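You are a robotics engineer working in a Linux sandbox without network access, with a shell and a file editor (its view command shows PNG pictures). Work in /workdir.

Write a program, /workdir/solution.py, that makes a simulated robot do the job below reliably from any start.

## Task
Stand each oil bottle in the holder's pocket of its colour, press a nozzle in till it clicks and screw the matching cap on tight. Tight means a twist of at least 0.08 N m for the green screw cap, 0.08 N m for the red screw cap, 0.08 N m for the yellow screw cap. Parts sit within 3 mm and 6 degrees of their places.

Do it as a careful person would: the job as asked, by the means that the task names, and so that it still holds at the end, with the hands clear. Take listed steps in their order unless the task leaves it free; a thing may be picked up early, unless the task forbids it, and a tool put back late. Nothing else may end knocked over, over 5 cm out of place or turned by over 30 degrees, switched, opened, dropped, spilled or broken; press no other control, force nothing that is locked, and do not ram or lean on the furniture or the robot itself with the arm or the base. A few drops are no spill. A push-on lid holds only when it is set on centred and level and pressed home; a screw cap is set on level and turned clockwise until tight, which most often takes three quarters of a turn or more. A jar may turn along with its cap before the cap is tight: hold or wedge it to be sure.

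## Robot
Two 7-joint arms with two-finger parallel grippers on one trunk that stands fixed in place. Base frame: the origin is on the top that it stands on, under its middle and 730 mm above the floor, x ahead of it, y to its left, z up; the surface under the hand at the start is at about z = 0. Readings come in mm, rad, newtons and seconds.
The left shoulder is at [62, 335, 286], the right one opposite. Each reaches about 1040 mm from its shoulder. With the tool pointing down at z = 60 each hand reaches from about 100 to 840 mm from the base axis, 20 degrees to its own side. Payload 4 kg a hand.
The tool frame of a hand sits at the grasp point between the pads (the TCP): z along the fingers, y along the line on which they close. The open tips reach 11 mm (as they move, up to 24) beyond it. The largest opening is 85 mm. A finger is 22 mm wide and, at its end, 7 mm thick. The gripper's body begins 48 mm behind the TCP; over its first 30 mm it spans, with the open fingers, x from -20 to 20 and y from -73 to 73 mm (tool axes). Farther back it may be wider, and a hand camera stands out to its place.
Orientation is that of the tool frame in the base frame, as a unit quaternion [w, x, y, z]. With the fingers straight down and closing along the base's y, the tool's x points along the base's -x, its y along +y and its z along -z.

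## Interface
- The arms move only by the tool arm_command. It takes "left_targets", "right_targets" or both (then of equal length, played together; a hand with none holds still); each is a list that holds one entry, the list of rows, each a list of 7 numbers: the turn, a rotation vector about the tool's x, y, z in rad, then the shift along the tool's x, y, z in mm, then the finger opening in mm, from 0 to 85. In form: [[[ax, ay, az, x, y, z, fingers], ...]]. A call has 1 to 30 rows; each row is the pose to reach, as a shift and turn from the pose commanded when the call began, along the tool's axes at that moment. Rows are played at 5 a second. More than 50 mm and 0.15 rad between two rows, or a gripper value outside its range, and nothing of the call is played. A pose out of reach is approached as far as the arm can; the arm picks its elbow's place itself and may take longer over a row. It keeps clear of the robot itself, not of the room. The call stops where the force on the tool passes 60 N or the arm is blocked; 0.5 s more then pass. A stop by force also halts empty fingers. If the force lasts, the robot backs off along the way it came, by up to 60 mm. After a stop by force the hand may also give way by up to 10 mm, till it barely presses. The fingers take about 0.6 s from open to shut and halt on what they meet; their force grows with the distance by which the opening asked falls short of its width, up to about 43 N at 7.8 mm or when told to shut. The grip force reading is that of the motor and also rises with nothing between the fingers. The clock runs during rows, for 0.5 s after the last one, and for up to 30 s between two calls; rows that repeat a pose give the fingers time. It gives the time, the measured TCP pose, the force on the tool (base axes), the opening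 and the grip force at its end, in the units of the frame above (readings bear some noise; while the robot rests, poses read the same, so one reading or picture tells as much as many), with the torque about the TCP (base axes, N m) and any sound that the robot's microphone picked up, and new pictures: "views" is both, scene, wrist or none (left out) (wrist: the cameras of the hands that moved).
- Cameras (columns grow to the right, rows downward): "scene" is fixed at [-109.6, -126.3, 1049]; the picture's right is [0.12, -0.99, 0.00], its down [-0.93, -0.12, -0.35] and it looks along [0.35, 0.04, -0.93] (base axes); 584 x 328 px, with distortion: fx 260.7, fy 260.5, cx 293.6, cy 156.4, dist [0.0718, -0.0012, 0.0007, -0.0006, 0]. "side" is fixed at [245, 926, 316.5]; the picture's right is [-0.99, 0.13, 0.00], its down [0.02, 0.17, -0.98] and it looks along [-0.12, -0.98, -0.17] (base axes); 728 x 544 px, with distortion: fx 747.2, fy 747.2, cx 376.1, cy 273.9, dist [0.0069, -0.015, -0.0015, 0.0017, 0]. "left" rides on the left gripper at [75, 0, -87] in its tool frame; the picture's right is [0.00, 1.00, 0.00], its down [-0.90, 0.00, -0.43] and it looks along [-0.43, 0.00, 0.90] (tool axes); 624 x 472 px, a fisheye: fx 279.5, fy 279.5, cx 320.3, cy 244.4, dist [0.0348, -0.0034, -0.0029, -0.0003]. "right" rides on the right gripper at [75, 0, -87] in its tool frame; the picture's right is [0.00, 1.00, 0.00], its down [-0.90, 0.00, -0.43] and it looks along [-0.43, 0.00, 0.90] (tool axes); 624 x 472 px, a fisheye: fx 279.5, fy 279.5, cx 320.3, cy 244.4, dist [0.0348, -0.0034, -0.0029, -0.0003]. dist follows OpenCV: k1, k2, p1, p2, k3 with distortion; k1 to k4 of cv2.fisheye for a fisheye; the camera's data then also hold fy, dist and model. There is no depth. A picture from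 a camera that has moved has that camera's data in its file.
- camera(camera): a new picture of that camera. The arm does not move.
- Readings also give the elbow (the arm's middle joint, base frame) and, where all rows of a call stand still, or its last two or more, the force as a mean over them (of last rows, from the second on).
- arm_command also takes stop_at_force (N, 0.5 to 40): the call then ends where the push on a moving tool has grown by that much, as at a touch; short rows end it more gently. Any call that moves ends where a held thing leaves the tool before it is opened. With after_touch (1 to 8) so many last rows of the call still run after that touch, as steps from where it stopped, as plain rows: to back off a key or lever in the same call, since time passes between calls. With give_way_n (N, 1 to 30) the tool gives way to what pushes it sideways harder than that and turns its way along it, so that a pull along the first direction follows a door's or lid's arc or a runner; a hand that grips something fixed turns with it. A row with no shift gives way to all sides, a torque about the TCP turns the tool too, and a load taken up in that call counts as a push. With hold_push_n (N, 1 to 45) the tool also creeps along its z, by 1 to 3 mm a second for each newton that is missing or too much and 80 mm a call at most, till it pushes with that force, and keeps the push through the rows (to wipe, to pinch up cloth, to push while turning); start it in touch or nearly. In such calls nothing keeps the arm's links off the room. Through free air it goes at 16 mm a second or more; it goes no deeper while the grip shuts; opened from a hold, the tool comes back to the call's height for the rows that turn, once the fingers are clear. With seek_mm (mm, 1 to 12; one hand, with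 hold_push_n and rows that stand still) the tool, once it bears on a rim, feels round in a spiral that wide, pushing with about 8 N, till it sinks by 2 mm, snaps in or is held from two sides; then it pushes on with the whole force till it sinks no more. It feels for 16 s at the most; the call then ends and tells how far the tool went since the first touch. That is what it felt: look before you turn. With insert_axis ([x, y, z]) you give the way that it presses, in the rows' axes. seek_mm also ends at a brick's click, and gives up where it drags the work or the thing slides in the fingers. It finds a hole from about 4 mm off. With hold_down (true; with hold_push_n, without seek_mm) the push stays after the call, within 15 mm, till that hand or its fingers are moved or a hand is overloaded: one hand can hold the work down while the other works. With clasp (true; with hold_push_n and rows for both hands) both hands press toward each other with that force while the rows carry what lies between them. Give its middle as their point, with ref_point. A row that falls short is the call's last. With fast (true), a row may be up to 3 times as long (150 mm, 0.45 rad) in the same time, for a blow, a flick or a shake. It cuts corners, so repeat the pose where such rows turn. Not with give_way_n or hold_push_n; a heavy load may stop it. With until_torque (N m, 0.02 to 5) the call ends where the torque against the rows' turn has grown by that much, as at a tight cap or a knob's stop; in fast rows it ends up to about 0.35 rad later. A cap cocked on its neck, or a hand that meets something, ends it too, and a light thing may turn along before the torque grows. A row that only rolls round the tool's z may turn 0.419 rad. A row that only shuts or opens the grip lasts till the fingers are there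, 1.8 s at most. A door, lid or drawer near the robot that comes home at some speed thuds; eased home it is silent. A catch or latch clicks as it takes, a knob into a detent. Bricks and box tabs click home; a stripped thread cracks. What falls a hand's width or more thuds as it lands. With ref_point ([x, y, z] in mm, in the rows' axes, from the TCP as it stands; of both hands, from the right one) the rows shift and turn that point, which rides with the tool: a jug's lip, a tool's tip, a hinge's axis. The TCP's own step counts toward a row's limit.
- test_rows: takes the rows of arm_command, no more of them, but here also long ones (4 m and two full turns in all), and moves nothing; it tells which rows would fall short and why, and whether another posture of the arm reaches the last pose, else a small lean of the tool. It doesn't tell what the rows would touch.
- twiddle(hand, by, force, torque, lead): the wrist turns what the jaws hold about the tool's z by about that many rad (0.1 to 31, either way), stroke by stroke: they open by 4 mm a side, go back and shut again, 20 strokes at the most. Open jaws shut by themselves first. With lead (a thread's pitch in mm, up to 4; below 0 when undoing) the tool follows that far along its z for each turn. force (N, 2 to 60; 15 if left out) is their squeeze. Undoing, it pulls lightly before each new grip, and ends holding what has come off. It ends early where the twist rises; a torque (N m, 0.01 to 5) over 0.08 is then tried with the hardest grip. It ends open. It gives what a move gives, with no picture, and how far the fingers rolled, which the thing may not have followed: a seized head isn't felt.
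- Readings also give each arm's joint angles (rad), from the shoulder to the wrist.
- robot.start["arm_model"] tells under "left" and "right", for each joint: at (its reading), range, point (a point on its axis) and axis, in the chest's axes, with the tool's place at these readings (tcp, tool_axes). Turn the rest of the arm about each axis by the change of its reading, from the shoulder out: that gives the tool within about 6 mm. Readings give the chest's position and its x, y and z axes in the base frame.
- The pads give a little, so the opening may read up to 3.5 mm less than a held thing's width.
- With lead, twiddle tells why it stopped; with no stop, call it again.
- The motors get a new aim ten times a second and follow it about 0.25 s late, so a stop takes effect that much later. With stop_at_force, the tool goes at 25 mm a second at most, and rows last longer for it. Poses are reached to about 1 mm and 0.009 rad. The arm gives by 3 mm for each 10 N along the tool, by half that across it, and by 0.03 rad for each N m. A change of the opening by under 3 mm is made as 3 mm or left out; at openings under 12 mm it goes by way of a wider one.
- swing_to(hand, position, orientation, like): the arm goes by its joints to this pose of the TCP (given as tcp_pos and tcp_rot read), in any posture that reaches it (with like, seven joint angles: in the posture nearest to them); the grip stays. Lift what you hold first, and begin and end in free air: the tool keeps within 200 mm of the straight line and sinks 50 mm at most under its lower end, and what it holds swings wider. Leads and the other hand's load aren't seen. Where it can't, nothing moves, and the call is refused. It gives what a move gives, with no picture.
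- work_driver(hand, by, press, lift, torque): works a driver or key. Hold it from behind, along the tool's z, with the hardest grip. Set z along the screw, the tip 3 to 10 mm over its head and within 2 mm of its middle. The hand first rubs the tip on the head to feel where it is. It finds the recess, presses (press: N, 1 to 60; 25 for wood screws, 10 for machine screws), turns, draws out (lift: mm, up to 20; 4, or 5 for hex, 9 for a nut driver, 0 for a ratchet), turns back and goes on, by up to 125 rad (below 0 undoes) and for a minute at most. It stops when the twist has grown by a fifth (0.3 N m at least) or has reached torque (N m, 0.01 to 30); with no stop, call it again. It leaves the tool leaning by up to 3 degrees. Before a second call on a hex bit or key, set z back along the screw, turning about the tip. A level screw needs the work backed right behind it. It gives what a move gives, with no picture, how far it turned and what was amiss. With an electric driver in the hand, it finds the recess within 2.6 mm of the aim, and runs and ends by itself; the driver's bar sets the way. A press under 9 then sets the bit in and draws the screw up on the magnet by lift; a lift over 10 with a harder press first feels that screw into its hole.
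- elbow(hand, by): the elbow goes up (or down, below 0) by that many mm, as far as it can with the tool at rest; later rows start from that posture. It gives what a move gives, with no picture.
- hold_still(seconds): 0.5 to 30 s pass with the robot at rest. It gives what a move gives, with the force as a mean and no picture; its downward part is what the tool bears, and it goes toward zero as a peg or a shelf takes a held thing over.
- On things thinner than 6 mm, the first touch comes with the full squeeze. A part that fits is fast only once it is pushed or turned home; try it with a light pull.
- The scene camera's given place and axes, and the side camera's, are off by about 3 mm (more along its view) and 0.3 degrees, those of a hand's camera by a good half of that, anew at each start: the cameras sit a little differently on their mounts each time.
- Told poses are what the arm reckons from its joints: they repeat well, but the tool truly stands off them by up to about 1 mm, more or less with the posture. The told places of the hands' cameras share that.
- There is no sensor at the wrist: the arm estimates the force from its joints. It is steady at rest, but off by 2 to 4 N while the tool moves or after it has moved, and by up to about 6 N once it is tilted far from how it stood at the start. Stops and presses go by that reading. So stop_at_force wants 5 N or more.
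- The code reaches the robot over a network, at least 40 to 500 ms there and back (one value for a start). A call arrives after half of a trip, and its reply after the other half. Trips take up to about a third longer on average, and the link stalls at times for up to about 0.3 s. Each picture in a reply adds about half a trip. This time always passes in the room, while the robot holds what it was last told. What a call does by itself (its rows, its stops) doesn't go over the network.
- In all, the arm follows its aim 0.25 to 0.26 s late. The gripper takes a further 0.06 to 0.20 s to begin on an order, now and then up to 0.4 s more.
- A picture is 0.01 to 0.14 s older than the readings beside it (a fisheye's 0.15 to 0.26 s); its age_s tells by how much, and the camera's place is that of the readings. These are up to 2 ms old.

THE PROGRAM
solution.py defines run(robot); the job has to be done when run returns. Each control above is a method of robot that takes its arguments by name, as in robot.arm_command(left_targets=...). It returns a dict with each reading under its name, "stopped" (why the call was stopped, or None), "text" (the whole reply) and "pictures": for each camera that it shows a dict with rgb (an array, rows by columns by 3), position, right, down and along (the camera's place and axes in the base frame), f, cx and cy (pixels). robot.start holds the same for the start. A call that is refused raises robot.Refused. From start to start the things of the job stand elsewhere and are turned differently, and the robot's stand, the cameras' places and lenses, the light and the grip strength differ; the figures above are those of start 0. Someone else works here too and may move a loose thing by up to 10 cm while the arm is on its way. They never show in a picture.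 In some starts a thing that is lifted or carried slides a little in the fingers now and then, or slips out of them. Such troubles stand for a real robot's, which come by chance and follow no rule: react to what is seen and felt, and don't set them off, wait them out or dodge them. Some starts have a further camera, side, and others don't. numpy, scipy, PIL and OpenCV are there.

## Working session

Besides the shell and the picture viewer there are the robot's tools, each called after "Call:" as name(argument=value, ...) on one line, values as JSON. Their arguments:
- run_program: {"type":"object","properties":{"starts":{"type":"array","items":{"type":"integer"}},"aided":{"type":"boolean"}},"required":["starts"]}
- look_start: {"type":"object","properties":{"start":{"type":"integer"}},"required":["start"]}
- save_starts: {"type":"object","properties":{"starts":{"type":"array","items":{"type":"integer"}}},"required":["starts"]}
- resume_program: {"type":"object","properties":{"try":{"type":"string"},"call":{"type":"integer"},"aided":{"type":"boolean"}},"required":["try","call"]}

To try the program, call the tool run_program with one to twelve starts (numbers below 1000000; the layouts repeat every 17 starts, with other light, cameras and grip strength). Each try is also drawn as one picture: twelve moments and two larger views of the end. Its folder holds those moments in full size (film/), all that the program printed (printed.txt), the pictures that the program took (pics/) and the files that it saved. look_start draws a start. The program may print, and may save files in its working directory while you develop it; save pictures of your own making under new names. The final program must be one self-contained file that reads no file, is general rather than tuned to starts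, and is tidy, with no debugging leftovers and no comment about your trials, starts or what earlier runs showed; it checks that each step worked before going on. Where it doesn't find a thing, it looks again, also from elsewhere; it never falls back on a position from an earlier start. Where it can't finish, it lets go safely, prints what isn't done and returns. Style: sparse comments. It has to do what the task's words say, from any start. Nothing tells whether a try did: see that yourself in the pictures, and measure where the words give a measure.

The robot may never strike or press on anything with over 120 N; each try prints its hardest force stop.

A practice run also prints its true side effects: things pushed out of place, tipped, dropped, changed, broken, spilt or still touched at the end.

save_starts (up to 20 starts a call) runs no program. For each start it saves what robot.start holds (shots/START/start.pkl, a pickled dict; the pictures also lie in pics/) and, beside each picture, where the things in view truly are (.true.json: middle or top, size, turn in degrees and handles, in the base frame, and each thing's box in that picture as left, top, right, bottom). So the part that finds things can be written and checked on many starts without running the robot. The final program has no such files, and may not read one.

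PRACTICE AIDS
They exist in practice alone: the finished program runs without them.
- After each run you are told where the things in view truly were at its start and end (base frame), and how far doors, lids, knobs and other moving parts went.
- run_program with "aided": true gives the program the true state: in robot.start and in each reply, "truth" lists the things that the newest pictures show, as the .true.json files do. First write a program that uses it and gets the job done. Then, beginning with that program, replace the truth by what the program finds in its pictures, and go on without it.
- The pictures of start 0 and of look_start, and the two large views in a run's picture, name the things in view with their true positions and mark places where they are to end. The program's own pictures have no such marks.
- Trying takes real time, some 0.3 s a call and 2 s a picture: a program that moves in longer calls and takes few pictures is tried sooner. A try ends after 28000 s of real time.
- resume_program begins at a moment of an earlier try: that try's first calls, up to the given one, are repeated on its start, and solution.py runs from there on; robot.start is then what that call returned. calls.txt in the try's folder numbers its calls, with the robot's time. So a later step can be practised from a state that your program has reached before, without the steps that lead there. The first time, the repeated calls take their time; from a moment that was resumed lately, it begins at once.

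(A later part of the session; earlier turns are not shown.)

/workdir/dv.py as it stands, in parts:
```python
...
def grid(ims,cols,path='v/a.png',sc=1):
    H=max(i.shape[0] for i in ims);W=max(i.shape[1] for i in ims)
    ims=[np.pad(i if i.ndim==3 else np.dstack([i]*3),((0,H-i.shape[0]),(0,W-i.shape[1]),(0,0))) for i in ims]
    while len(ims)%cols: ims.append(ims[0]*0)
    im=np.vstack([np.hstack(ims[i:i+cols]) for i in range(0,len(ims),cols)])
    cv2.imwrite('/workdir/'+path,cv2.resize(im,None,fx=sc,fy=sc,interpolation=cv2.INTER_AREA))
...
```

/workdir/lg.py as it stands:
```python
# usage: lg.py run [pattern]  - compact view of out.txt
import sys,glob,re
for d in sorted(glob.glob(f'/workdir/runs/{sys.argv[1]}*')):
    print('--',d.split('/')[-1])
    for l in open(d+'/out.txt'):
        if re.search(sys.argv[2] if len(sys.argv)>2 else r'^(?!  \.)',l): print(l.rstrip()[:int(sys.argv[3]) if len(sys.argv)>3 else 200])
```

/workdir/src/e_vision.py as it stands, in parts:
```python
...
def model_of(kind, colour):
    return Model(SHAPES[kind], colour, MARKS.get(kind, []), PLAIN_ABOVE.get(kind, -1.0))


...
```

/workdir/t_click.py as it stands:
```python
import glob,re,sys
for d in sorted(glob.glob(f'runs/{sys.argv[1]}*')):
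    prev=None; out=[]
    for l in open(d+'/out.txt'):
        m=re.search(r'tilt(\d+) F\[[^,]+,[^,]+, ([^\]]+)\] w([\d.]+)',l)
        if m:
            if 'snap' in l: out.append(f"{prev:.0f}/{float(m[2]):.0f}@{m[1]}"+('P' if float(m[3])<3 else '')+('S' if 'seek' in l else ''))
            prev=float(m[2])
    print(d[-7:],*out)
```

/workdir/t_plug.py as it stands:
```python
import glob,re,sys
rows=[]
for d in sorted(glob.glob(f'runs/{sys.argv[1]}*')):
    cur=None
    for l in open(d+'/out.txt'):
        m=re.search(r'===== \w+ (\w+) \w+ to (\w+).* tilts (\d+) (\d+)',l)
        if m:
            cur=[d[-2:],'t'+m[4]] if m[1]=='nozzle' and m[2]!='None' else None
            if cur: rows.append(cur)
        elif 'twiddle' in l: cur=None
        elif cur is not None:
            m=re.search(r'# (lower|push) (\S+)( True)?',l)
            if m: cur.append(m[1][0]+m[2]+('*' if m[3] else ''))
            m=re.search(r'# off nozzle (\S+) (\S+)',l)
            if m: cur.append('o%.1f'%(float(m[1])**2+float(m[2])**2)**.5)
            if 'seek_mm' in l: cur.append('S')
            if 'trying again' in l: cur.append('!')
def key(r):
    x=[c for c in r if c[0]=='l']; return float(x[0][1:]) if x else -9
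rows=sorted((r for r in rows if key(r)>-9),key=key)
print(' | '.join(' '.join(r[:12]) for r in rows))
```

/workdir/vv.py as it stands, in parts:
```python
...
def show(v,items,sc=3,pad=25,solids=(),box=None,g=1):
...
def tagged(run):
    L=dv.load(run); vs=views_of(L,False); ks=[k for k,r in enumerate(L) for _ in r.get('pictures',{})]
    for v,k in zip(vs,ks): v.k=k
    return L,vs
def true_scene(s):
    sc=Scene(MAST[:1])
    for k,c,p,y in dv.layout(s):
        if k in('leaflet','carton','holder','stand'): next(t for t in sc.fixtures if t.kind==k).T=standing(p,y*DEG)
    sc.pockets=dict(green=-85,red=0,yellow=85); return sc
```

Call:
run_program(starts=[58,59,80,81,82,83,84,85,86,87,88,89], aided=true)

```text
start 58: the program ran to its end; ended at 922 s after 342 calls; force stops 0; side effects: none; picture: runs/020_start58/film.png
truly, at the start (base frame, mm): amla oil bottle middle [337.0, 370.0, 59.0], turned 113.0 degrees; hibiscus oil bottle middle [349.0, 216.0, 59.0], turned 103.0 degrees; sesame oil bottle middle [173.0, 304.0, 59.0], turned 143.0 degrees; white nozzle middle [369.0, 291.0, 9.0], turned 29.0 degrees; green screw cap middle [195.0, 197.0, 14.0], turned -135.0 degrees; white nozzle middle [168.0, 81.0, 9.0], turned 69.0 degrees; red screw cap middle [371.0, 47.0, 14.0], turned 69.0 degrees; white nozzle middle [198.0, 6.0, 9.0], turned 26.0 degrees; yellow screw cap middle [395.0, 133.0, 14.0], turned 50.0 degrees; nozzle stand middle [305.0, -85.0, 7.0], turned -90.0 degrees; leaflet middle [543.0, 240.0, 133.0], turned -92.0 degrees
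truly, at the end (base frame, mm): amla oil bottle middle [260.0, 265.0, 67.0], turned 89.0 degrees; hibiscus oil bottle middle [260.0, 180.0, 67.0], turned 88.0 degrees; sesame oil bottle middle [260.0, 94.0, 67.0], turned 88.0 degrees; white nozzle middle [260.0, 94.0, 132.0], turned -74.0 degrees; green screw cap middle [260.0, 265.0, 130.0], turned -163.0 degrees; white nozzle middle [260.0, 180.0, 132.0], turned 157.0 degrees; red screw cap middle [260.0, 180.0, 130.0], turned -41.0 degrees; white nozzle middle [260.0, 265.0, 132.0], turned 58.0 degrees; yellow screw cap middle [260.0, 94.0, 130.0], turned -26.0 degrees; spare carton middle [350.0, -400.0, 100.0], turned -83.0 degrees
the right hand missed the white nozzle; trying again | All three bottles are in place, plugged and capped. | real 889

start 59: the program ran to its end; ended at 1181 s after 521 calls; force stops 0; side effects: none; picture: runs/020_start59/film.png
truly, at the start (base frame, mm): amla oil bottle middle [314.0, 273.0, 59.0], turned -138.0 degrees; hibiscus oil bottle middle [172.0, 328.0, 59.0], turned -151.0 degrees; sesame oil bottle middle [127.0, 188.0, 59.0], turned -80.0 degrees; white nozzle middle [61.0, 68.0, 9.0], turned 59.0 degrees; green screw cap middle [114.0, 107.0, 14.0], turned 67.0 degrees; white nozzle middle [303.0, 188.0, 9.0], turned 76.0 degrees; red screw cap middle [196.0, -71.0, 14.0], turned 154.0 degrees; white nozzle middle [59.0, -182.0, 9.0], turned -156.0 degrees; yellow screw cap middle [308.0, 37.0, 14.0], turned -99.0 degrees; leaflet middle [487.0, 131.0, 133.0], turned -86.0 degrees; nozzle stand middle [255.0, -135.0, 7.0], turned -90.0 degrees
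truly, at the end (base frame, mm): amla oil bottle middle [210.0, 215.0, 67.0], turned -90.0 degrees; hibiscus oil bottle middle [210.0, 130.0, 67.0], turned 88.0 degrees; sesame oil bottle middle [210.0, 45.0, 67.0], turned -93.0 degrees; white nozzle middle [211.0, 131.0, 133.0], turned -155.0 degrees; green screw cap middle [210.0, 215.0, 130.0], turned -169.0 degrees; white nozzle middle [210.0, 45.0, 132.0], turned -36.0 degrees; red screw cap middle [210.0, 130.0, 130.0], turned 166.0 degrees; white nozzle middle [210.0, 215.0, 132.0], turned -163.0 degrees; yellow screw cap middle [210.0, 45.0, 130.0], turned -36.0 degrees; spare carton middle [300.0, -450.0, 100.0], turned -83.0 degrees
the nozzle on the red bottle did not click; trying again | the nozzle on the red bottle did not click; trying again | the nozzle on the red bottle did not click; trying again | All three bottles are in place, plugged and capped. | real 1160

start 80: the program ran to its end; ended at 818 s after 325 calls; force stops 0; side effects: none; picture: runs/020_start80/film.png
truly, at the start (base frame, mm): amla oil bottle middle [160.0, 98.0, 59.0], turned 91.0 degrees; hibiscus oil bottle middle [220.0, 308.0, 59.0], turned 5.0 degrees; sesame oil bottle middle [277.0, 311.0, 59.0], turned 82.0 degrees; white nozzle middle [329.0, 51.0, 9.0], turned -98.0 degrees; green screw cap middle [167.0, -154.0, 14.0], turned -159.0 degrees; white nozzle middle [272.0, 86.0, 9.0], turned -178.0 degrees; red screw cap middle [280.0, -19.0, 14.0], turned -37.0 degrees; white nozzle middle [414.0, -51.0, 9.0], turned -54.0 degrees; yellow screw cap middle [45.0, -129.0, 14.0], turned 77.0 degrees; leaflet middle [505.0, 228.0, 133.0], turned -89.0 degrees; nozzle stand middle [255.0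, -135.0, 7.0], turned -90.0 degrees
truly, at the end (base frame, mm): amla oil bottle middle [210.0, 215.0, 67.0], turned 88.0 degrees; hibiscus oil bottle middle [210.0, 130.0, 67.0], turned 89.0 degrees; sesame oil bottle middle [210.0, 45.0, 67.0], turned 89.0 degrees; white nozzle middle [210.0, 130.0, 132.0], turned 90.0 degrees; green screw cap middle [210.0, 215.0, 130.0], turned -165.0 degrees; white nozzle middle [209.0, 45.0, 132.0], turned -46.0 degrees; red screw cap middle [210.0, 130.0, 130.0], turned -19.0 degrees; white nozzle middle [210.0, 215.0, 132.0], turned -45.0 degrees; yellow screw cap middle [210.0, 45.0, 130.0], turned -134.0 degrees; spare carton middle [300.0, -450.0, 100.0], turned -83.0 degrees
the white nozzle is not as it was; trying again | All three bottles are in place, plugged and capped. | real 864

start 81: the program ran to its end; ended at 1004 s after 437 calls; force stops 0; side effects: none; picture: runs/020_start81/film.png
truly, at the start (base frame, mm): amla oil bottle middle [160.0, 368.0, 59.0], turned 5.0 degrees; hibiscus oil bottle middle [74.0, 440.0, 59.0], turned -72.0 degrees; sesame oil bottle middle [354.0, 362.0, 59.0], turned -98.0 degrees; white nozzle middle [343.0, 105.0, 9.0], turned 104.0 degrees; green screw cap middle [197.0, -29.0, 14.0], turned -174.0 degrees; white nozzle middle [332.0, 196.0, 9.0], turned -113.0 degrees; red screw cap middle [184.0, 160.0, 14.0], turned -81.0 degrees; white nozzle middle [92.0, 74.0, 9.0], turned 32.0 degrees; yellow screw cap middle [58.0, -101.0, 14.0], turned -105.0 degrees; nozzle stand middle [305.0, -85.0, 7.0], turned -90.0 degrees; leaflet middle [548.0, 268.0, 133.0], turned -87.0 degrees
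truly, at the end (base frame, mm): amla oil bottle middle [261.0, 265.0, 67.0], turned -91.0 degrees; hibiscus oil bottle middle [260.0, 180.0, 67.0], turned 88.0 degrees; sesame oil bottle middle [260.0, 95.0, 67.0], turned -91.0 degrees; white nozzle middle [261.0, 265.0, 132.0], turned -147.0 degrees; green screw cap middle [261.0, 265.0, 130.0], turned -152.0 degrees; white nozzle middle [260.0, 95.0, 132.0], turned 18.0 degrees; red screw cap middle [260.0, 180.0, 130.0], turned -5.0 degrees; yellow screw cap middle [260.0, 95.0, 130.0], turned -87.0 degrees; spare carton middle [350.0, -400.0, 100.0], turned -83.0 degrees
the red bottle slipped out of the left hand; trying again | the yellow bottle slipped out of the left hand; trying again | the right hand missed the yellow cap; trying again | All three bottles are in place, plugged and capped. | real 985

start 82: the program ran to its end; ended at 984 s after 448 calls; force stops 0; side effects: none; picture: runs/020_start82/film.png
truly, at the start (base frame, mm): amla oil bottle middle [286.0, 18.0, 59.0], turned -89.0 degrees; hibiscus oil bottle middle [196.0, 225.0, 59.0], turned 140.0 degrees; sesame oil bottle middle [311.0, 410.0, 59.0], turned 50.0 degrees; white nozzle middle [147.0, -124.0, 9.0], turned 38.0 degrees; green screw cap middle [15.0, -235.0, 14.0], turned -107.0 degrees; white nozzle middle [80.0, -28.0, 9.0], turned 81.0 degrees; red screw cap middle [351.0, -126.0, 14.0], turned 159.0 degrees; white nozzle middle [290.0, -130.0, 9.0], turned -58.0 degrees; yellow screw cap middle [109.0, 25.0, 14.0], turned 127.0 degrees; leaflet middle [443.0, 129.0, 133.0], turned -84.0 degrees; nozzle stand middle [255.0, -235.0, 7.0], turned -90.0 degrees
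truly, at the end (base frame, mm): amla oil bottle middle [211.0, 115.0, 67.0], turned -90.0 degrees; hibiscus oil bottle middle [210.0, 30.0, 67.0], turned 87.0 degrees; sesame oil bottle middle [210.0, -55.0, 67.0], turned 89.0 degrees; white nozzle middle [211.0, 115.0, 132.0], turned 100.0 degrees; green screw cap middle [211.0, 115.0, 130.0], turned -41.0 degrees; white nozzle middle [210.0, 30.0, 132.0], turned -149.0 degrees; red screw cap middle [210.0, 30.0, 130.0], turned 116.0 degrees; white nozzle middle [211.0, -55.0, 133.0], turned -46.0 degrees; yellow screw cap middle [210.0, -55.0, 130.0], turned 177.0 degrees; spare carton middle [300.0, -550.0, 100.0], turned -83.0 degrees
the red cap is not as it was; trying again | the red cap won't go in; trying again | the yellow cap is not as it was; trying again | All three bottles are in place, plugged and capped. | real 999

start 83: the program ran to its end; ended at 1656 s after 794 calls; force stops 0; side effects: none; picture: runs/020_start83/film.png
truly, at the start (base frame, mm): amla oil bottle middle [157.0, 228.0, 59.0], turned 140.0 degrees; hibiscus oil bottle middle [257.0, 315.0, 59.0], turned -47.0 degrees; sesame oil bottle middle [104.0, 49.0, 59.0], turned -113.0 degrees; white nozzle middle [140.0, -24.0, 9.0], turned 170.0 degrees; green screw cap middle [316.0, -96.0, 14.0], turned 66.0 degrees; white nozzle middle [61.0, -172.0, 9.0], turned 81.0 degrees; red screw cap middle [184.0, -199.0, 14.0], turned 106.0 degrees; white nozzle middle [127.0, -140.0, 9.0], turned 118.0 degrees; yellow screw cap middle [245.0, -216.0, 14.0], turned -5.0 degrees; leaflet middle [497.0, 2.0, 133.0], turned -93.0 degrees; nozzle stand middle [305.0, -285.0, 7.0], turned -90.0 degrees; spare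 carton middle [350.0, -600.0, 100.0], turned -83.0 degrees
truly, at the end (base frame, mm): amla oil bottle middle [261.0, 64.0, 67.0], turned 90.0 degrees; hibiscus oil bottle middle [260.0, -19.0, 67.0], turned -91.0 degrees; sesame oil bottle middle [260.0, -105.0, 67.0], turned -90.0 degrees; white nozzle middle [261.0, 64.0, 132.0], turned -54.0 degrees; green screw cap middle [261.0, 64.0, 130.0], turned 76.0 degrees; white nozzle middle [260.0, -107.0, 133.0], turned -151.0 degrees; red screw cap middle [260.0, -19.0, 130.0], turned -152.0 degrees; white nozzle middle [260.0, -19.0, 132.0], turned -150.0 degrees; yellow screw cap middle [179.0, -172.0, 14.0], turned -170.0 degrees; spare carton middle [350.0, -600.0, 100.0], turned -83.0 degrees
ellow bottle did not click; trying again | the yellow cap is upside down; trying again | the yellow cap is upside down; trying again | the yellow cap is upside down; trying again | the yellow cap is upside down; trying again | the yellow cap is upside down; trying again | the yellow cap won't go in; trying again | the yellow cap is upside down; trying again | the yellow cap is upside down; trying again | the yellow cap is upside down; trying again | the yellow cap is not as it was; trying again | the yellow cap is upside down; trying again | Not done: the yellow bottle has no cap screwed tight | real 1530

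start 84: the program ran to its end; ended at 977 s after 390 calls; force stops 0; side effects: none; picture: runs/020_start84/film.png
truly, at the start (base frame, mm): amla oil bottle middle [241.0, 328.0, 59.0], turned 47.0 degrees; hibiscus oil bottle middle [357.0, 221.0, 59.0], turned -63.0 degrees; sesame oil bottle middle [90.0, 187.0, 59.0], turned -118.0 degrees; white nozzle middle [177.0, -86.0, 9.0], turned -2.0 degrees; green screw cap middle [192.0, -32.0, 14.0], turned -93.0 degrees; white nozzle middle [372.0, -119.0, 9.0], turned 8.0 degrees; red screw cap middle [138.0, -180.0, 14.0], turned 106.0 degrees; white nozzle middle [178.0, 101.0, 9.0], turned -100.0 degrees; yellow screw cap middle [116.0, 98.0, 14.0], turned -100.0 degrees; leaflet middle [542.0, 27.0, 133.0], turned -82.0 degrees; nozzle stand middle [305.0, -185.0, 7.0], turned -90.0 degrees
truly, at the end (base frame, mm): amla oil bottle middle [260.0, 165.0, 67.0], turned -92.0 degrees; hibiscus oil bottle middle [260.0, 79.0, 67.0], turned -91.0 degrees; sesame oil bottle middle [260.0, -6.0, 67.0], turned -92.0 degrees; white nozzle middle [260.0, 79.0, 132.0], turned -145.0 degrees; green screw cap middle [260.0, 165.0, 130.0], turned -48.0 degrees; white nozzle middle [260.0, -6.0, 132.0], turned 129.0 degrees; red screw cap middle [260.0, 79.0, 130.0], turned -133.0 degrees; white nozzle middle [260.0, 165.0, 132.0], turned -170.0 degrees; yellow screw cap middle [260.0, -6.0, 130.0], turned -46.0 degrees; spare carton middle [350.0, -500.0, 100.0], turned -83.0 degrees
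the green bottle slipped out of the right hand; trying again | All three bottles are in place, plugged and capped. | real 984

start 85: the simulator could not run this start; take another

start 86: the program ran to its end; ended at 758 s after 307 calls; force stops 0; side effects: none; picture: runs/020_start86/film.png
truly, at the start (base frame, mm): amla oil bottle middle [109.0, -188.0, 59.0], turned -89.0 degrees; hibiscus oil bottle middle [312.0, -128.0, 59.0], turned -114.0 degrees; sesame oil bottle middle [119.0, -119.0, 59.0], turned -161.0 degrees; white nozzle middle [740.0, -52.0, 9.0], turned 97.0 degrees; green screw cap middle [675.0, -319.0, 14.0], turned 137.0 degrees; white nozzle middle [512.0, -146.0, 9.0], turned -138.0 degrees; red screw cap middle [434.0, -138.0, 14.0], turned -150.0 degrees; white nozzle middle [477.0, -207.0, 9.0], turned 11.0 degrees; yellow screw cap middle [470.0, 61.0, 14.0], turned 172.0 degrees; leaflet middle [461.0, 245.0, 133.0], turned -2.0 degrees; nozzle stand middle [685.0, 5.0, 7.0], turned 0.0 degrees
truly, at the end (base frame, mm): amla oil bottle middle [335.0, -40.0, 67.0], turned 178.0 degrees; hibiscus oil bottle middle [419.0, -40.0, 67.0], turned 179.0 degrees; sesame oil bottle middle [505.0, -40.0, 67.0], turned 179.0 degrees; white nozzle middle [505.0, -40.0, 132.0], turned -51.0 degrees; green screw cap middle [335.0, -40.0, 130.0], turned 148.0 degrees; white nozzle middle [419.0, -40.0, 132.0], turned 151.0 degrees; red screw cap middle [419.0, -40.0, 130.0], turned -76.0 degrees; white nozzle middle [335.0, -40.0, 132.0], turned 43.0 degrees; yellow screw cap middle [505.0, -40.0, 130.0], turned -77.0 degrees
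All three bottles are in place, plugged and capped. | real 773

start 87: the program ran to its end; ended at 1426 s after 515 calls; force stops 0; side effects: none; picture: runs/020_start87/film.png
truly, at the start (base frame, mm): amla oil bottle middle [193.0, 300.0, 59.0], turned 83.0 degrees; hibiscus oil bottle middle [300.0, 94.0, 59.0], turned 139.0 degrees; sesame oil bottle middle [103.0, -120.0, 59.0], turned -42.0 degrees; white nozzle middle [290.0, -269.0, 9.0], turned -47.0 degrees; green screw cap middle [381.0, -304.0, 14.0], turned 62.0 degrees; white nozzle middle [349.0, -80.0, 9.0], turned 149.0 degrees; red screw cap middle [201.0, -290.0, 14.0], turned -178.0 degrees; white nozzle middle [139.0, -187.0, 9.0], turned 52.0 degrees; yellow screw cap middle [197.0, -122.0, 14.0], turned -142.0 degrees; leaflet middle [548.0, -81.0, 133.0], turned -95.0 degrees; nozzle stand middle [305.0, -385.0, 7.0], turned -90.0 degrees; spare carton middle [350.0, -700.0, 100.0], turned -83.0 degrees
truly, at the end (base frame, mm): amla oil bottle middle [261.0, -35.0, 67.0], turned -91.0 degrees; hibiscus oil bottle middle [260.0, -121.0, 67.0], turned 90.0 degrees; sesame oil bottle middle [260.0, -204.0, 67.0], turned -92.0 degrees; white nozzle middle [260.0, -204.0, 132.0], turned -113.0 degrees; green screw cap middle [261.0, -35.0, 130.0], turned 40.0 degrees; white nozzle middle [260.0, -121.0, 133.0], turned 75.0 degrees; red screw cap middle [260.0, -121.0, 130.0], turned 118.0 degrees; white nozzle middle [261.0, -35.0, 132.0], turned 33.0 degrees; yellow screw cap middle [260.0, -204.0, 130.0], turned 164.0 degrees; spare carton middle [350.0, -700.0, 100.0], turned -83.0 degrees; nozzle stand middle [305.0, -385.0, 7.0], turned -90.0 degrees
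the green bottle slipped out of the right hand; trying again | the white nozzle slipped out of the right hand; trying again | All three bottles are in place, plugged and capped. | real 1365

start 88: the program ran to its end; ended at 89 s after 37 calls; force stops 0; side effects: none; picture: runs/020_start88/film.png
truly, at the start (base frame, mm): amla oil bottle middle [231.0, 206.0, 59.0], turned 132.0 degrees; hibiscus oil bottle middle [317.0, 247.0, 59.0], turned 99.0 degrees; sesame oil bottle middle [171.0, 84.0, 59.0], turned -20.0 degrees; white nozzle middle [370.0, -275.0, 9.0], turned -118.0 degrees; green screw cap middle [353.0, -179.0, 14.0], turned -34.0 degrees; white nozzle middle [336.0, -1.0, 9.0], turned -109.0 degrees; red screw cap middle [198.0, -102.0, 14.0], turned -158.0 degrees; white nozzle middle [154.0, -248.0, 9.0], turned 148.0 degrees; yellow screw cap middle [74.0, -122.0, 14.0], turned -37.0 degrees; leaflet middle [549.0, -22.0, 133.0], turned -94.0 degrees; nozzle stand middle [305.0, -285.0, 7.0], turned -90.0 degrees; spare carton middle [350.0, -600.0, 100.0], turned -83.0 degrees
truly, at the end (base frame, mm): amla oil bottle middle [231.0, 206.0, 59.0], turned 132.0 degrees; hibiscus oil bottle middle [317.0, 247.0, 59.0], turned 99.0 degrees; sesame oil bottle middle [171.0, 84.0, 59.0], turned -20.0 degrees; white nozzle middle [370.0, -275.0, 9.0], turned -118.0 degrees; green screw cap middle [353.0, -179.0, 14.0], turned -34.0 degrees; white nozzle middle [336.0, -1.0, 9.0], turned -109.0 degrees; red screw cap middle [198.0, -102.0, 14.0], turned -158.0 degrees; white nozzle middle [154.0, -248.0, 9.0], turned 148.0 degrees; yellow screw cap middle [74.0, -122.0, 14.0], turned -37.0 degrees; spare carton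 middle [350.0, -600.0, 100.0], turned -83.0 degrees
the holder and its labels were not found | Not done: the green bottle is not in its pocket; the green bottle has no nozzle clicked in; the green bottle has no cap screwed tight; the red bottle is not in its pocket; the red bottle has no nozzle clicked in; the red bottle has no cap screwed tight; the yellow bottle is not in its pocket; the yellow bottle has no nozzle clicked in; the yellow bottle has no cap screwed tight | real 87

start 89: the program ran to its end; ended at 1058 s after 423 calls; force stops 0; side effects: none; picture: runs/020_start89/film.png
truly, at the start (base frame, mm): amla oil bottle middle [86.0, 207.0, 59.0], turned 91.0 degrees; hibiscus oil bottle middle [298.0, 399.0, 59.0], turned -107.0 degrees; sesame oil bottle middle [389.0, 446.0, 59.0], turned -88.0 degrees; white nozzle middle [317.0, 63.0, 9.0], turned -44.0 degrees; green screw cap middle [387.0, -29.0, 14.0], turned 47.0 degrees; white nozzle middle [156.0, 151.0, 9.0], turned -164.0 degrees; red screw cap middle [142.0, -264.0, 14.0], turned 17.0 degrees; white nozzle middle [113.0, -189.0, 9.0], turned -114.0 degrees; yellow screw cap middle [99.0, -37.0, 14.0], turned 136.0 degrees; leaflet middle [548.0, 52.0, 133.0], turned -97.0 degrees; nozzle stand middle [305.0, -185.0, 7.0], turned -90.0 degrees
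truly, at the end (base frame, mm): amla oil bottle middle [260.0, 165.0, 67.0], turned 89.0 degrees; hibiscus oil bottle middle [260.0, 80.0, 67.0], turned 90.0 degrees; sesame oil bottle middle [260.0, -4.0, 67.0], turned -91.0 degrees; white nozzle middle [260.0, -4.0, 132.0], turned -40.0 degrees; green screw cap middle [260.0, 165.0, 130.0], turned 24.0 degrees; white nozzle middle [260.0, 80.0, 133.0], turned 165.0 degrees; red screw cap middle [260.0, 80.0, 130.0], turned 22.0 degrees; white nozzle middle [260.0, 165.0, 132.0], turned 16.0 degrees; yellow screw cap middle [260.0, -4.0, 130.0], turned -166.0 degrees; spare carton middle [350.0, -500.0, 100.0], turned -83.0 degrees
the red bottle slipped out of the right hand; trying again | the white nozzle slipped out of the left hand; trying again | swing_to was refused: it found no way there; nothing moved; trying again | All three bottles are in place, plugged and capped. | real 989
```

```bash
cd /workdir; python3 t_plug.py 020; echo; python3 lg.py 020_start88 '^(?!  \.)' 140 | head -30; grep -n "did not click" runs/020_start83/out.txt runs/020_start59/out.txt
```

```text
89 t80 o1.0 l4.4 p4.9* | 83 t40 o1.4 l4.5 p6.4* | 83 t60 o2.2 l4.5 p3.6 l2.6 p2.0 ! l-0.0 l1.6 p1.1 ! | 80 t70 o1.4 l4.6 p5.9* | 86 t70 o1.0 l4.7 p7.3* | 58 t70 o1.0 l4.8 p6.3* | 83 t60 o1.4 l4.8 p6.5* | 86 t40 o0.0 l4.8 p6.3* | 86 t70 o0.0 l4.9 p5.9* | 58 t80 o1.0 l5.0 p5.5* | 80 t30 o1.0 l5.0 p6.6* | 82 t70 o1.0 l5.1 p5.5* | 89 t70 o1.0 l5.1 p5.6* | 59 t30 o1.0 l5.2 p6.0* | 84 t80 o1.0 l5.3 p6.4* | 84 t60 o1.0 l5.3 p7.0* | 81 t70 o1.0 l5.4 p6.0* | 87 t80 o1.0 l5.4 p5.3* | 81 t70 o1.0 l5.6 p6.5* | 87 t70 o1.0 l5.6 p6.4* | 82 t80 o1.4 l5.8 p2.9 l-0.1 l2.9 p3.5* | 58 t70 o0.0 l5.9 p7.0* | 89 t80 o1.0 l6.0 p6.8* | 59 t70 o1.0 l6.1 p6.9* | 81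 t80 o1.0 l6.1 p5.5* | 87 t80 o1.0 l6.2 p7.0* | 59 t80 o0.0 l6.4 l6.5 l7.0 l6.8 l6.9 l6.8 l6.6 l6.4 p2.5 | 80 t70 o1.0 l6.4 l7.6 l6.4 l6.8 l6.7 l6.8 l7.3 l5.8 p6.0* | 82 t70 o1.0 l7.0 l7.0 l6.8 l7.1 l6.7 l6.9 l6.1 p7.0* | 84 t70 o1.4 l7.8 l7.5 l8.0 l8.0 l7.8 l7.8 l5.8 p7.1*

-- 020_start88
  # found white leaflet [546.7 -25.  132.5] [0. 0. 1.] 0.84 1.0
  # found wood carton [ 353.4 -598.5  100. ] [0. 0. 1.] 0.72 1.4
  # found wood stand [ 305.2 -281.     7. ] [0. 0. 1.] 0.88 0.7
  # found white nozzle [ 369.6 -273.3    9. ] [-0.87  0.49  0.  ] 0.89 1.0
  # found white nozzle [ 153.6 -244.6    9. ] [ 0.84 -0.54  0.  ] 0.74 1.0
  # found white holder [258.3 -20.4  20.5] [0. 0. 1.] 0.78 1.3
  # found green bottle [230.3 206.1  59. ] [0. 0. 1.] 0.79 1.1
  # found red bottle [316.8 247.   59. ] [0. 0. 1.] 0.79 1.2
  # found yellow bottle [170.1  85.   59. ] [0. 0. 1.] 0.82 1.2
  # found green cap [ 350.8 -178.5   14.1] [-0.82  0.58  0.  ] 0.88 1.1
  # found red cap [ 196.6 -101.7   14.1] [0.93 0.37 0.  ] 0.84 1.1
  # found yellow cap [  71.9 -121.6   14.1] [-0.77  0.63  0.  ] 0.84 1.1
  # found white nozzle [335.   -1.3   9. ] [ 0.94 -0.35  0.  ] 0.84 1.1
  # labels [[0.0, 0.0, 0.0], [0.0, 0.0, 0.0], [0.0, 0.0, 0.0]]
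  # labels [[0.0, 0.0, 0.0], [0.0, 0.9, 0.0], [0.5, 0.0, 0.0]]
  # labels [[0.0, 0.0, 0.0], [0.0, 0.9, 0.0], [0.5, 0.0, 0.0]]
  # labels [[0.0, 0.0, 0.0], [0.0, 0.9, 0.0], [0.5, 0.0, 0.0]]
the holder and its labels were not found
Not done: the green bottle is not in its pocket; the green bottle has no nozzle clicked in; the green bottle has no cap screwed tight; the r
runs/020_start83/out.txt:207:the nozzle on the yellow bottle did not click; trying again
runs/020_start83/out.txt:248:the nozzle on the yellow bottle did not click; trying again
runs/020_start83/out.txt:289:the nozzle on the yellow bottle did not click; trying again
runs/020_start59/out.txt:221:the nozzle on the red bottle did not click; trying again
runs/020_start59/out.txt:262:the nozzle on the red bottle did not click; trying again
runs/020_start59/out.txt:303:the nozzle on the red bottle did not click; trying again
```

```bash
cd /workdir && sed -n '172,207p' runs/020_start83/out.txt | cut -c1-175; echo; sed -n '190,221p' runs/020_start59/out.txt | cut -c1-175
```

```text
  .[173] t376.6 arm_command left  p[241.3, -109.4, 154.1] tilt60 F[-0.3, 2.9, -0.2] w17.5/40.8  
  .[174] t378.0 arm_command left  p[241.4, -109.5, 154.0] tilt61 F[-0.7, 4.0, 4.5] w17.5/41.0  
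  .[175] t379.3 arm_command left  p[241.4, -109.7, 153.8] tilt61 F[-1.1, 4.1, 8.1] w17.5/40.9  
  .[176] t380.6 arm_command left  p[241.5, -109.7, 153.5] tilt61 F[-0.5, 2.7, 11.8] w17.5/41.0  
  .[177] t382.0 arm_command left  p[241.9, -109.6, 152.4] tilt61 F[-0.3, 2.8, 14.3] w17.5/40.9  
  .[178] t383.3 arm_command left  p[241.8, -109.7, 152.0] tilt61 F[0.2, 3.8, 17.2] w17.5/41.1  
  .[179] t384.6 arm_command left  p[241.8, -109.6, 151.1] tilt61 F[-1.4, 4.3, 20.1] w17.5/41.2  
  .[180] t385.9 arm_command left  p[241.7, -109.7, 151.0] tilt61 F[-0.5, 5.1, 23.1] w17.5/40.6  
  .[181] t386.9 arm_command left  p[242.2, -109.6, 151.4] tilt60 F[0.5, 3.3, -1.7] w17.5/40.6  
  # push 3.6 False
  .[182] t388.4 arm_command left  p[241.9, -109.6, 151.4] tilt60 F[1.0, 3.4, -2.9] w30.5/0.1  
  .[183] t389.9 arm_command left  p[195.2, -119.9, 179.4] tilt60 F[0.5, 1.7, -3.2] w30.5/0.0  
  .[186] t393.9 arm_command left  p[194.8, -120.6, 227.1] tilt60 F[-0.7, 1.9, -2.4] w30.5/0.1  
  .[187] t396.4 swing_to left  p[223.0, -57.0, 193.7] tilt33 F[0.2, 0.1, -2.4] w30.5/0.1 dq 0.01  
  .[188] t398.9 swing_to left  p[259.3, -105.0, 225.7] tilt0 F[-1.0, 1.7, 0.6] w30.5/0.0 dq 0.04  
  .[189] t400.4 arm_command left  p[259.3, -105.4, 225.5] tilt0 F[-1.1, 1.4, 0.8] w45.2/0.2  
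  .[192] t404.3 arm_command left  p[259.3, -105.4, 225.5] tilt0 F[-1.2, 1.4, 0.9] w0.0/33.0  
  .[193] t405.5 arm_command left  p[259.2, -104.8, 189.5] tilt0 F[-0.7, 2.0, 0.7] w0.0/32.5  
  .[194] t407.5 arm_command left {'stop_at_force': 6} p[259.4, -105.8, 172.6] tilt0 F[-1.1, 1.6, 2.8] w0.0/32.7 stopped in row 6 (left hand): the force on the tool changed by 
  # lower 2.6
  .[195] t408.8 arm_command left  p[259.5, -106.1, 172.5] tilt0 F[-1.5, 1.8, 5.5] w0.0/31.7  
  .[196] t410.1 arm_command left  p[259.6, -105.9, 172.4] tilt0 F[-1.8, 2.4, 8.6] w0.0/30.7  
  .[197] t411.5 arm_command left  p[260.2, -106.5, 172.5] tilt0 F[-2.1, 3.4, 13.7] w0.0/30.7  
  .[198] t412.8 arm_command left  p[260.6, -106.8, 172.4] tilt0 F[-2.0, 3.3, 16.9] w0.0/30.9  
  .[199] t414.1 arm_command left  p[260.2, -107.0, 172.2] tilt0 F[-1.7, 4.0, 19.4] w0.0/30.4  
  .[200] t415.5 arm_command left  p[261.1, -108.2, 171.7] tilt1 F[-1.0, 2.7, 21.9] w0.0/30.9  
  .[201] t416.8 arm_command left  p[261.1, -108.5, 171.5] tilt1 F[-0.9, 3.4, 24.3] w0.0/30.9  
  .[202] t418.1 arm_command left  p[261.2, -108.6, 171.5] tilt1 F[-2.1, 3.3, 27.9] w0.0/30.4  
  .[203] t419.5 arm_command left  p[261.2, -108.7, 171.4] tilt1 F[-1.3, 4.3, 31.0] w0.0/31.2  
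  .[204] t420.8 arm_command left  p[260.9, -109.0, 170.9] tilt1 F[-1.8, 5.3, 34.6] w0.0/30.7  
  .[205] t422.1 arm_command left  p[261.1, -109.3, 170.7] tilt1 F[-2.6, 7.1, 39.9] w0.0/30.6  
  .[206] t423.4 arm_command left  p[261.1, -109.4, 170.6] tilt1 F[-2.5, 6.4, 41.5] w0.0/30.4  
  .[207] t424.4 arm_command left  p[261.0, -109.0, 171.3] tilt0 F[-0.4, 1.0, 1.7] w0.0/30.8  
  # push 2.0 False
  .[208] t425.7 arm_command left  p[259.7, -104.8, 200.5] tilt0 F[-1.5, -0.6, -1.6] w0.0/32.6  
the nozzle on the yellow bottle did not click; trying again

  .[188] t415.8 arm_command right  p[191.1, 128.2, 147.1] tilt81 F[-1.1, -4.3, 26.7] w17.7/35.8  
  .[189] t417.2 arm_command right  p[191.0, 128.3, 146.9] tilt81 F[-1.9, -5.1, 31.2] w17.7/36.1  
  .[190] t418.2 arm_command right  p[190.6, 127.8, 147.5] tilt80 F[0.2, -1.0, 3.7] w17.7/35.8  
  # push 2.5 False
  .[191] t419.9 arm_command right  p[190.4, 127.7, 147.0] tilt80 F[-1.2, -2.7, 3.3] w29.9/0.0  
  .[192] t421.5 arm_command right  p[136.2, 125.3, 156.5] tilt80 F[1.4, -2.6, 2.8] w29.9/0.1  
  # test_rows right hand would fall short: row 3, 4, 5 (row 3: the arm would meet the robot's body; short by 11.0 mm and 0.0 rad; another posture of the arm reaches the last p
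  # test_rows right hand would fall short: row 2, 3, 4, 5, 6 (row 2: the arm would meet the robot's body; short by 25.0 mm and 0.0 rad; another posture of the arm reaches the 
  .[195] t426.2 arm_command right  p[192.8, 124.8, 267.5] tilt80 F[-0.1, -0.9, 2.2] w29.9/0.0  
  .[196] t429.1 swing_to right  p[220.4, 28.9, 198.6] tilt45 F[-0.6, 0.2, 1.3] w29.9/0.1 dq 0.01  
  .[197] t432.0 swing_to right  p[209.0, 129.2, 225.6] tilt0 F[-2.4, -1.3, 1.5] w29.9/0.0 dq 0.02  
  .[198] t433.6 arm_command right  p[209.1, 129.0, 225.3] tilt0 F[-0.8, -1.5, 1.2] w45.2/0.1  
  .[201] t438.1 arm_command right  p[209.1, 129.0, 225.2] tilt0 F[-0.6, -1.4, 1.2] w0.0/28.8  
  .[202] t439.3 arm_command right  p[208.8, 128.8, 189.8] tilt0 F[-1.6, -1.9, 1.9] w0.0/28.6  
  .[203] t441.4 arm_command right {'stop_at_force': 6} p[208.8, 129.0, 173.1] tilt0 F[-2.0, 0.8, 2.8] w0.0/25.7 stopped in row 7 (right hand): the force on the tool changed by
  # lower 3.1
  .[204] t442.8 arm_command right  p[208.9, 129.3, 173.0] tilt0 F[-2.1, -0.6, 5.1] w0.0/25.7  
  .[205] t444.1 arm_command right  p[209.0, 129.5, 172.8] tilt0 F[-2.5, -1.9, 8.8] w0.0/26.2  
  .[206] t445.5 arm_command right  p[208.9, 129.4, 172.6] tilt0 F[-1.9, -2.2, 12.1] w0.0/26.3  
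  .[207] t446.9 arm_command right  p[209.1, 129.7, 172.6] tilt0 F[-2.0, -2.8, 17.4] w0.0/25.9  
  .[208] t448.2 arm_command right  p[209.7, 130.8, 172.2] tilt0 F[-3.0, -3.6, 20.1] w0.0/25.9  
  .[209] t449.5 arm_command right  p[209.8, 131.1, 172.1] tilt1 F[-2.7, -3.6, 22.2] w0.0/26.2  
  .[210] t450.9 arm_command right  p[210.0, 133.0, 171.6] tilt1 F[-1.4, -2.2, 24.5] w0.0/25.8  
  .[211] t452.2 arm_command right  p[210.0, 133.0, 171.5] tilt1 F[-1.8, -3.0, 27.9] w0.0/26.1  
  .[212] t453.6 arm_command right  p[209.7, 133.4, 171.3] tilt1 F[-2.4, -3.7, 31.1] w0.0/25.8  
  .[213] t454.9 arm_command right  p[209.7, 133.4, 171.1] tilt1 F[-3.3, -3.8, 34.6] w0.0/25.7  
  .[214] t456.3 arm_command right  p[209.5, 133.7, 170.8] tilt1 F[-3.9, -4.4, 37.5] w0.0/25.6  
  .[215] t457.7 arm_command right  p[209.3, 133.9, 170.6] tilt1 F[-4.2, -6.2, 41.7] w0.0/26.2  
  .[216] t458.6 arm_command right  p[209.6, 133.8, 171.3] tilt0 F[-1.1, 1.3, 3.0] w0.0/29.3  
  # push 2.5 False
  .[217] t460.0 arm_command right  p[209.2, 128.9, 200.2] tilt0 F[-0.9, -0.7, 0.2] w0.0/28.8  
the nozzle on the red bottle did not click; trying again
```

```bash
cd /workdir && cat > e1.py <<'E'
exec(open('/workdir/vv.py').read())
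L,vs=tagged('020_start88'); sc=true_scene(88)
ims=[]
for v in vs[-6:]:
    ims.append(show(v,[(model_of('holder','white'),sc.holder.T)],1,box=(0,0,624,472)))
    print(v.k,v.name,v.eye.round(),v.table)
dv.grid(ims,3,sc=0.8)
E
python3 e1.py
```

```text
11 right [ 308. -456.  493.] [ 0.1  -0.27  4.52]
15 right [247.  93. 347.] [ 0.1  -0.27  4.57]
18 right [ 15.  41. 282.] [ 0.1  -0.27  4.65]
22 right [ 493. -117.  282.] [ 0.1  -0.27  4.44]
25 right [493.  57. 282.] [ 0.1  -0.27  4.44]
32 left [  37. -116.  284.] [ 0.06 -0.23  4.83]
```

View /workdir/v/a.png

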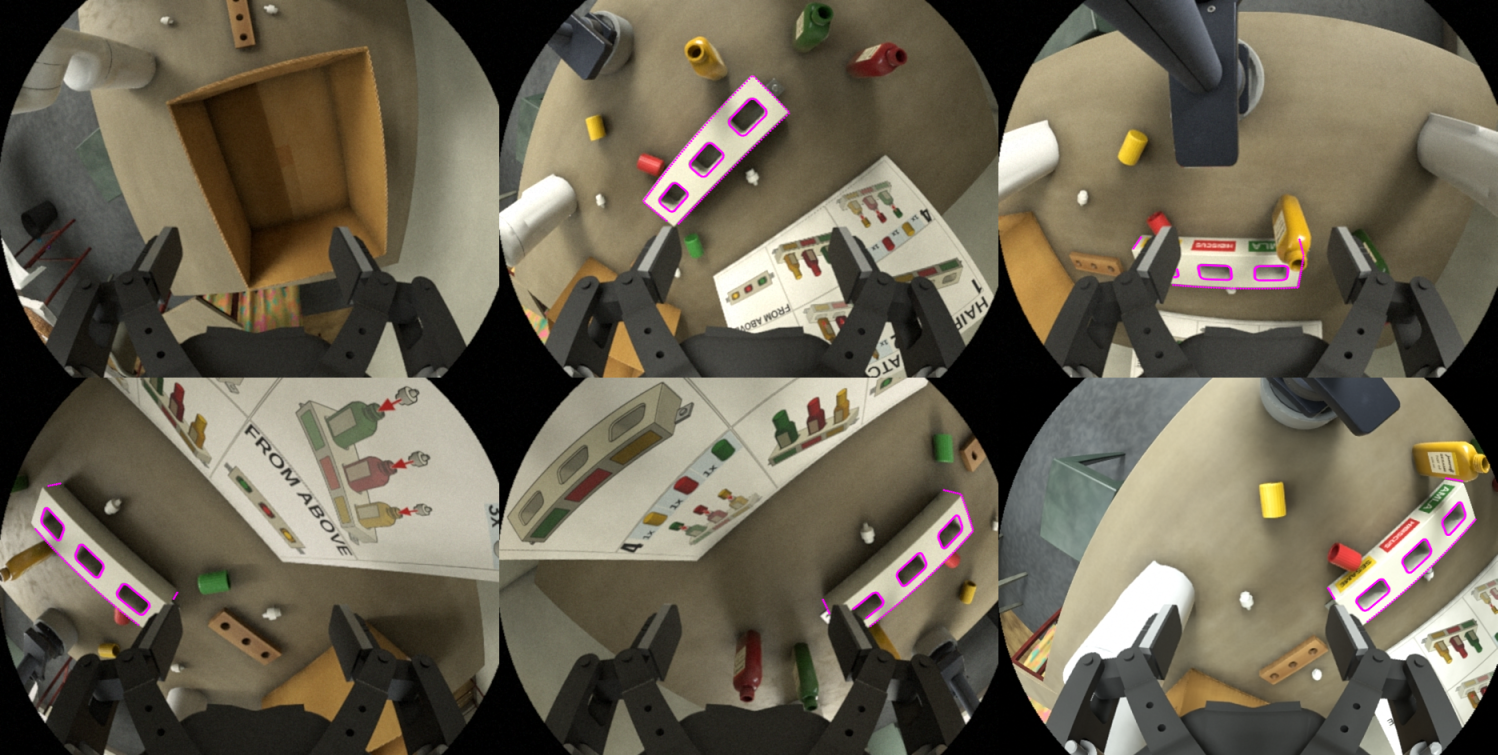

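```bash
cd /workdir && sed -n '208,$p' runs/020_start83/out.txt | grep -E "^  # (lower|push|pinch|off|hand|=====|close)|trying|snap" | cut -c1-110 | awk '{printf "%s |", $0} END{print ""}' | sed 's/  # //g' | cut -c1-3500; sed -n '222,345p' runs/020_start59/out.txt | grep -E "^  # (lower|push|pinch)|trying|snap" | cut -c1-110 | awk '{printf "%s |", $0} END{print ""}'; grep -n "snap" runs/020_start59/out.txt | cut -c1-150
```

```text
lower -0.0 |pinch 18.5 |pinch 18.5 |pinch 18.0 |lower 1.6 |push 1.1 False |the nozzle on the yellow bottle did not click; trying again |lower -0.1 |pinch 18.8 |pinch 18.5 |pinch 18.0 |lower 1.2 |push 1.0 False |the nozzle on the yellow bottle did not click; trying again |lower 0.4 |pinch 18.8 |pinch 18.5 |pinch 18.0 |lower 0.7 |push 0.9 False |===== green cap left to green bottle tilts 10 80 |close green cap 0.86 1.0 [-0.1  0.4  0. ] [-0.3  0.7  0. ] |off cap -1.0 -1.0 |hand green cap - TRUE [-0.8 -0.2  0.3] tilt 0 (expected 0) |lower -0.2 |lower -0.8 |pinch 27.2 |lower -0.3 |===== red cap left to red bottle tilts 20 70 |close red cap 0.85 1.0 [-0.4 -0.2  0. ] [-1.2 -0.3  0. ] |off cap -1.0 0.0 |hand red cap - TRUE [-0.6  0.1 -1.3] tilt 0 (expected 0) |lower -0.6 |lower -0.3 |pinch 28.0 |lower -0.5 |===== yellow cap left to yellow bottle tilts 50 40 |close yellow cap 0.92 1.0 [ 1.9 -0.1  0. ] [ 2.1 -0.8  0. ] |off cap -5.0 -17.0 |hand yellow cap - TRUE [ 1.1  0.1 -0.4] tilt 0 (expected 0) |lower 29.1 |lower -0.3 |lower 0.1 |the yellow cap is upside down; trying again |===== yellow cap left to yellow bottle tilts 50 40 |close yellow cap 0.91 1.0 [1.  0.1 0. ] [ 1.5 -0.3  0. ] |off cap -5.0 -17.0 |hand yellow cap - TRUE [ 1.6 -0.5 -1.5] tilt 0 (expected 0) |lower 27.0 |lower 1.0 |lower -0.2 |the yellow cap is upside down; trying again |===== yellow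 cap left to yellow bottle tilts 50 40 |close yellow cap 0.94 1.0 [0.3 0.2 0. ] [0.6 0.6 0. ] |off cap -5.0 -16.0 |hand yellow cap - TRUE [ 1.4 -0.1 -2.4] tilt 0 (expected 0) |lower 27.4 |lower 0.3 |lower -0.9 |the yellow cap is upside down; trying again |===== yellow cap left to yellow bottle tilts 50 40 |close yellow cap 0.94 1.0 [ 0.9 -0.3  0. ] [ 0.9 -0.3  0. ] |off cap -6.0 -17.0 |hand yellow cap - TRUE [ 2.8 -0.4 -1.2] tilt 1 (expected 0) |lower 27.1 |lower -0.6 |lower 0.2 |the yellow cap is upside down; trying again |===== yellow cap left to yellow bottle tilts 50 40 |close yellow cap 0.93 1.0 [-0.5  0.3  0. ] [0.2 0.6 0. ] |off cap -6.0 -17.0 |hand yellow cap - TRUE [ 1.6 -0.2 -0.1] tilt 1 (expected 0) |lower 28.3 |lower -0.1 |lower 0.1 |the yellow cap is upside down; trying again |===== yellow cap left to yellow bottle tilts 50 40 |close yellow cap 0.92 1.0 [-0.8  0.1  0. ] [-1.   0.3  0. ] |off cap -4.0 -16.0 |hand yellow cap - TRUE [ 2.8  0.1 -4.6] tilt 4 (expected 0) |lower 24.7 |lower 24.7 |lower 24.3 |lower 15.8 |lower 16.7 |lower 16.2 |lower 16.7 |lower -0.8 |lower -1.3 |the yellow cap won't go in; trying again |===== yellow cap left to yellow bottle tilts 50 40 |close yellow cap 0.89 1.0 [0.3 0.2 0. ] [-0.4  0.5  0. ] |off cap -6.0 -17.0 |hand yellow cap - TRUE [ 2.2 -0.4 -1.7] tilt 0 (expected 0) |lower 27.1 |lower 0.1 |lower 0.1 |the yellow cap is upside down; trying again |===== yellow cap left to yellow bottle tilts 50 40 |close yellow cap 0.93 1.0 [ 0.6 -0.3  0. ] [ 0.8 -0.6  0. ] |off cap -6.0 -17.0 |hand yellow cap - TRUE [ 1.4 -0.3 -0.2] tilt 0 (expected 0) |lower 28.7 |lower -0.1 |lower 0.0 |the yellow cap is upside down; trying again |===== yellow cap left to yellow bottle tilts 50 40 |close yellow cap 0.94 1.0 [-0.2  0.1  0. ] [-0.3  0.4  0. ]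 |off cap -5.0 -17.0 |hand yellow cap - TRUE [ 1.7 -0.1 -1.1] tilt 1 (expected 0) |lower 27.3 |lower -0.3 |lower 0.6 |the yellow cap is upside down; trying again |===== yellow cap left to yellow bottle tilts 50 40 |the yellow cap is not as it was; trying again |===== yellow cap left to yellow bottle tilts 25 70 |close yellow cap 0
  # lower -0.1 |  # pinch 18.0 |  # pinch 18.8 |  # pinch 18.0 |  # lower 1.4 |  # push 0.8 False |the nozzle on the red bottle did not click; trying again |  # lower -0.3 |  # pinch 18.0 |  # pinch 18.3 |  # pinch 18.0 |  # lower 1.1 |  # push 0.8 False |the nozzle on the red bottle did not click; trying again |  # lower -0.6 |  # pinch 18.0 |  # pinch 18.3 |  # pinch 18.0 |  # lower 0.9 |  # push 0.4 False |
122:  .[126] t299.7 arm_command right  p[197.0, 212.2, 150.6] tilt31 F[-1.3, -5.3, 18.5] w18.0/36.6  {'heard': 'snap'}
383:  .[369] t733.3 arm_command right  p[223.1, 31.2, 146.1] tilt71 F[-0.4, -3.1, 24.7] w17.7/35.8  {'heard': 'snap'}
```

```bash
cd /workdir && ls runs/020_start83/ runs/020_start83/film | head -40; python3 t_click.py 020 | tail -20
```

```text
runs/020_start83/:
calls.txt
film
film.png
log.pkl
out.txt
pics
printed.txt
solution.py

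runs/020_start83/film:
00_0s.png
01_53s.png
02_102s.png
03_164s.png
04_243s.png
05_337s.png
06_516s.png
07_746s.png
08_1031s.png
09_1209s.png
10_1430s.png
11_1656s.png
start58 22/16@71 17/17@81 23/21@71
start59 21/18@31 26/25@71
start80 19/20@71 24/21@31 24/20@71
start81 20/19@71 17/16@81 27/26@71
start82 22/18@71 24/21@71 19/23@1P
start83 16/18@41 20/17@61
start84 26/23@81 25/24@72 23/22@61
start86 15/16@71 19/14@40 17/14@71
start87 18/17@81 18/15@71 24/22@81
start88
start89 16/13@71 14/13@81 26/23@81
```

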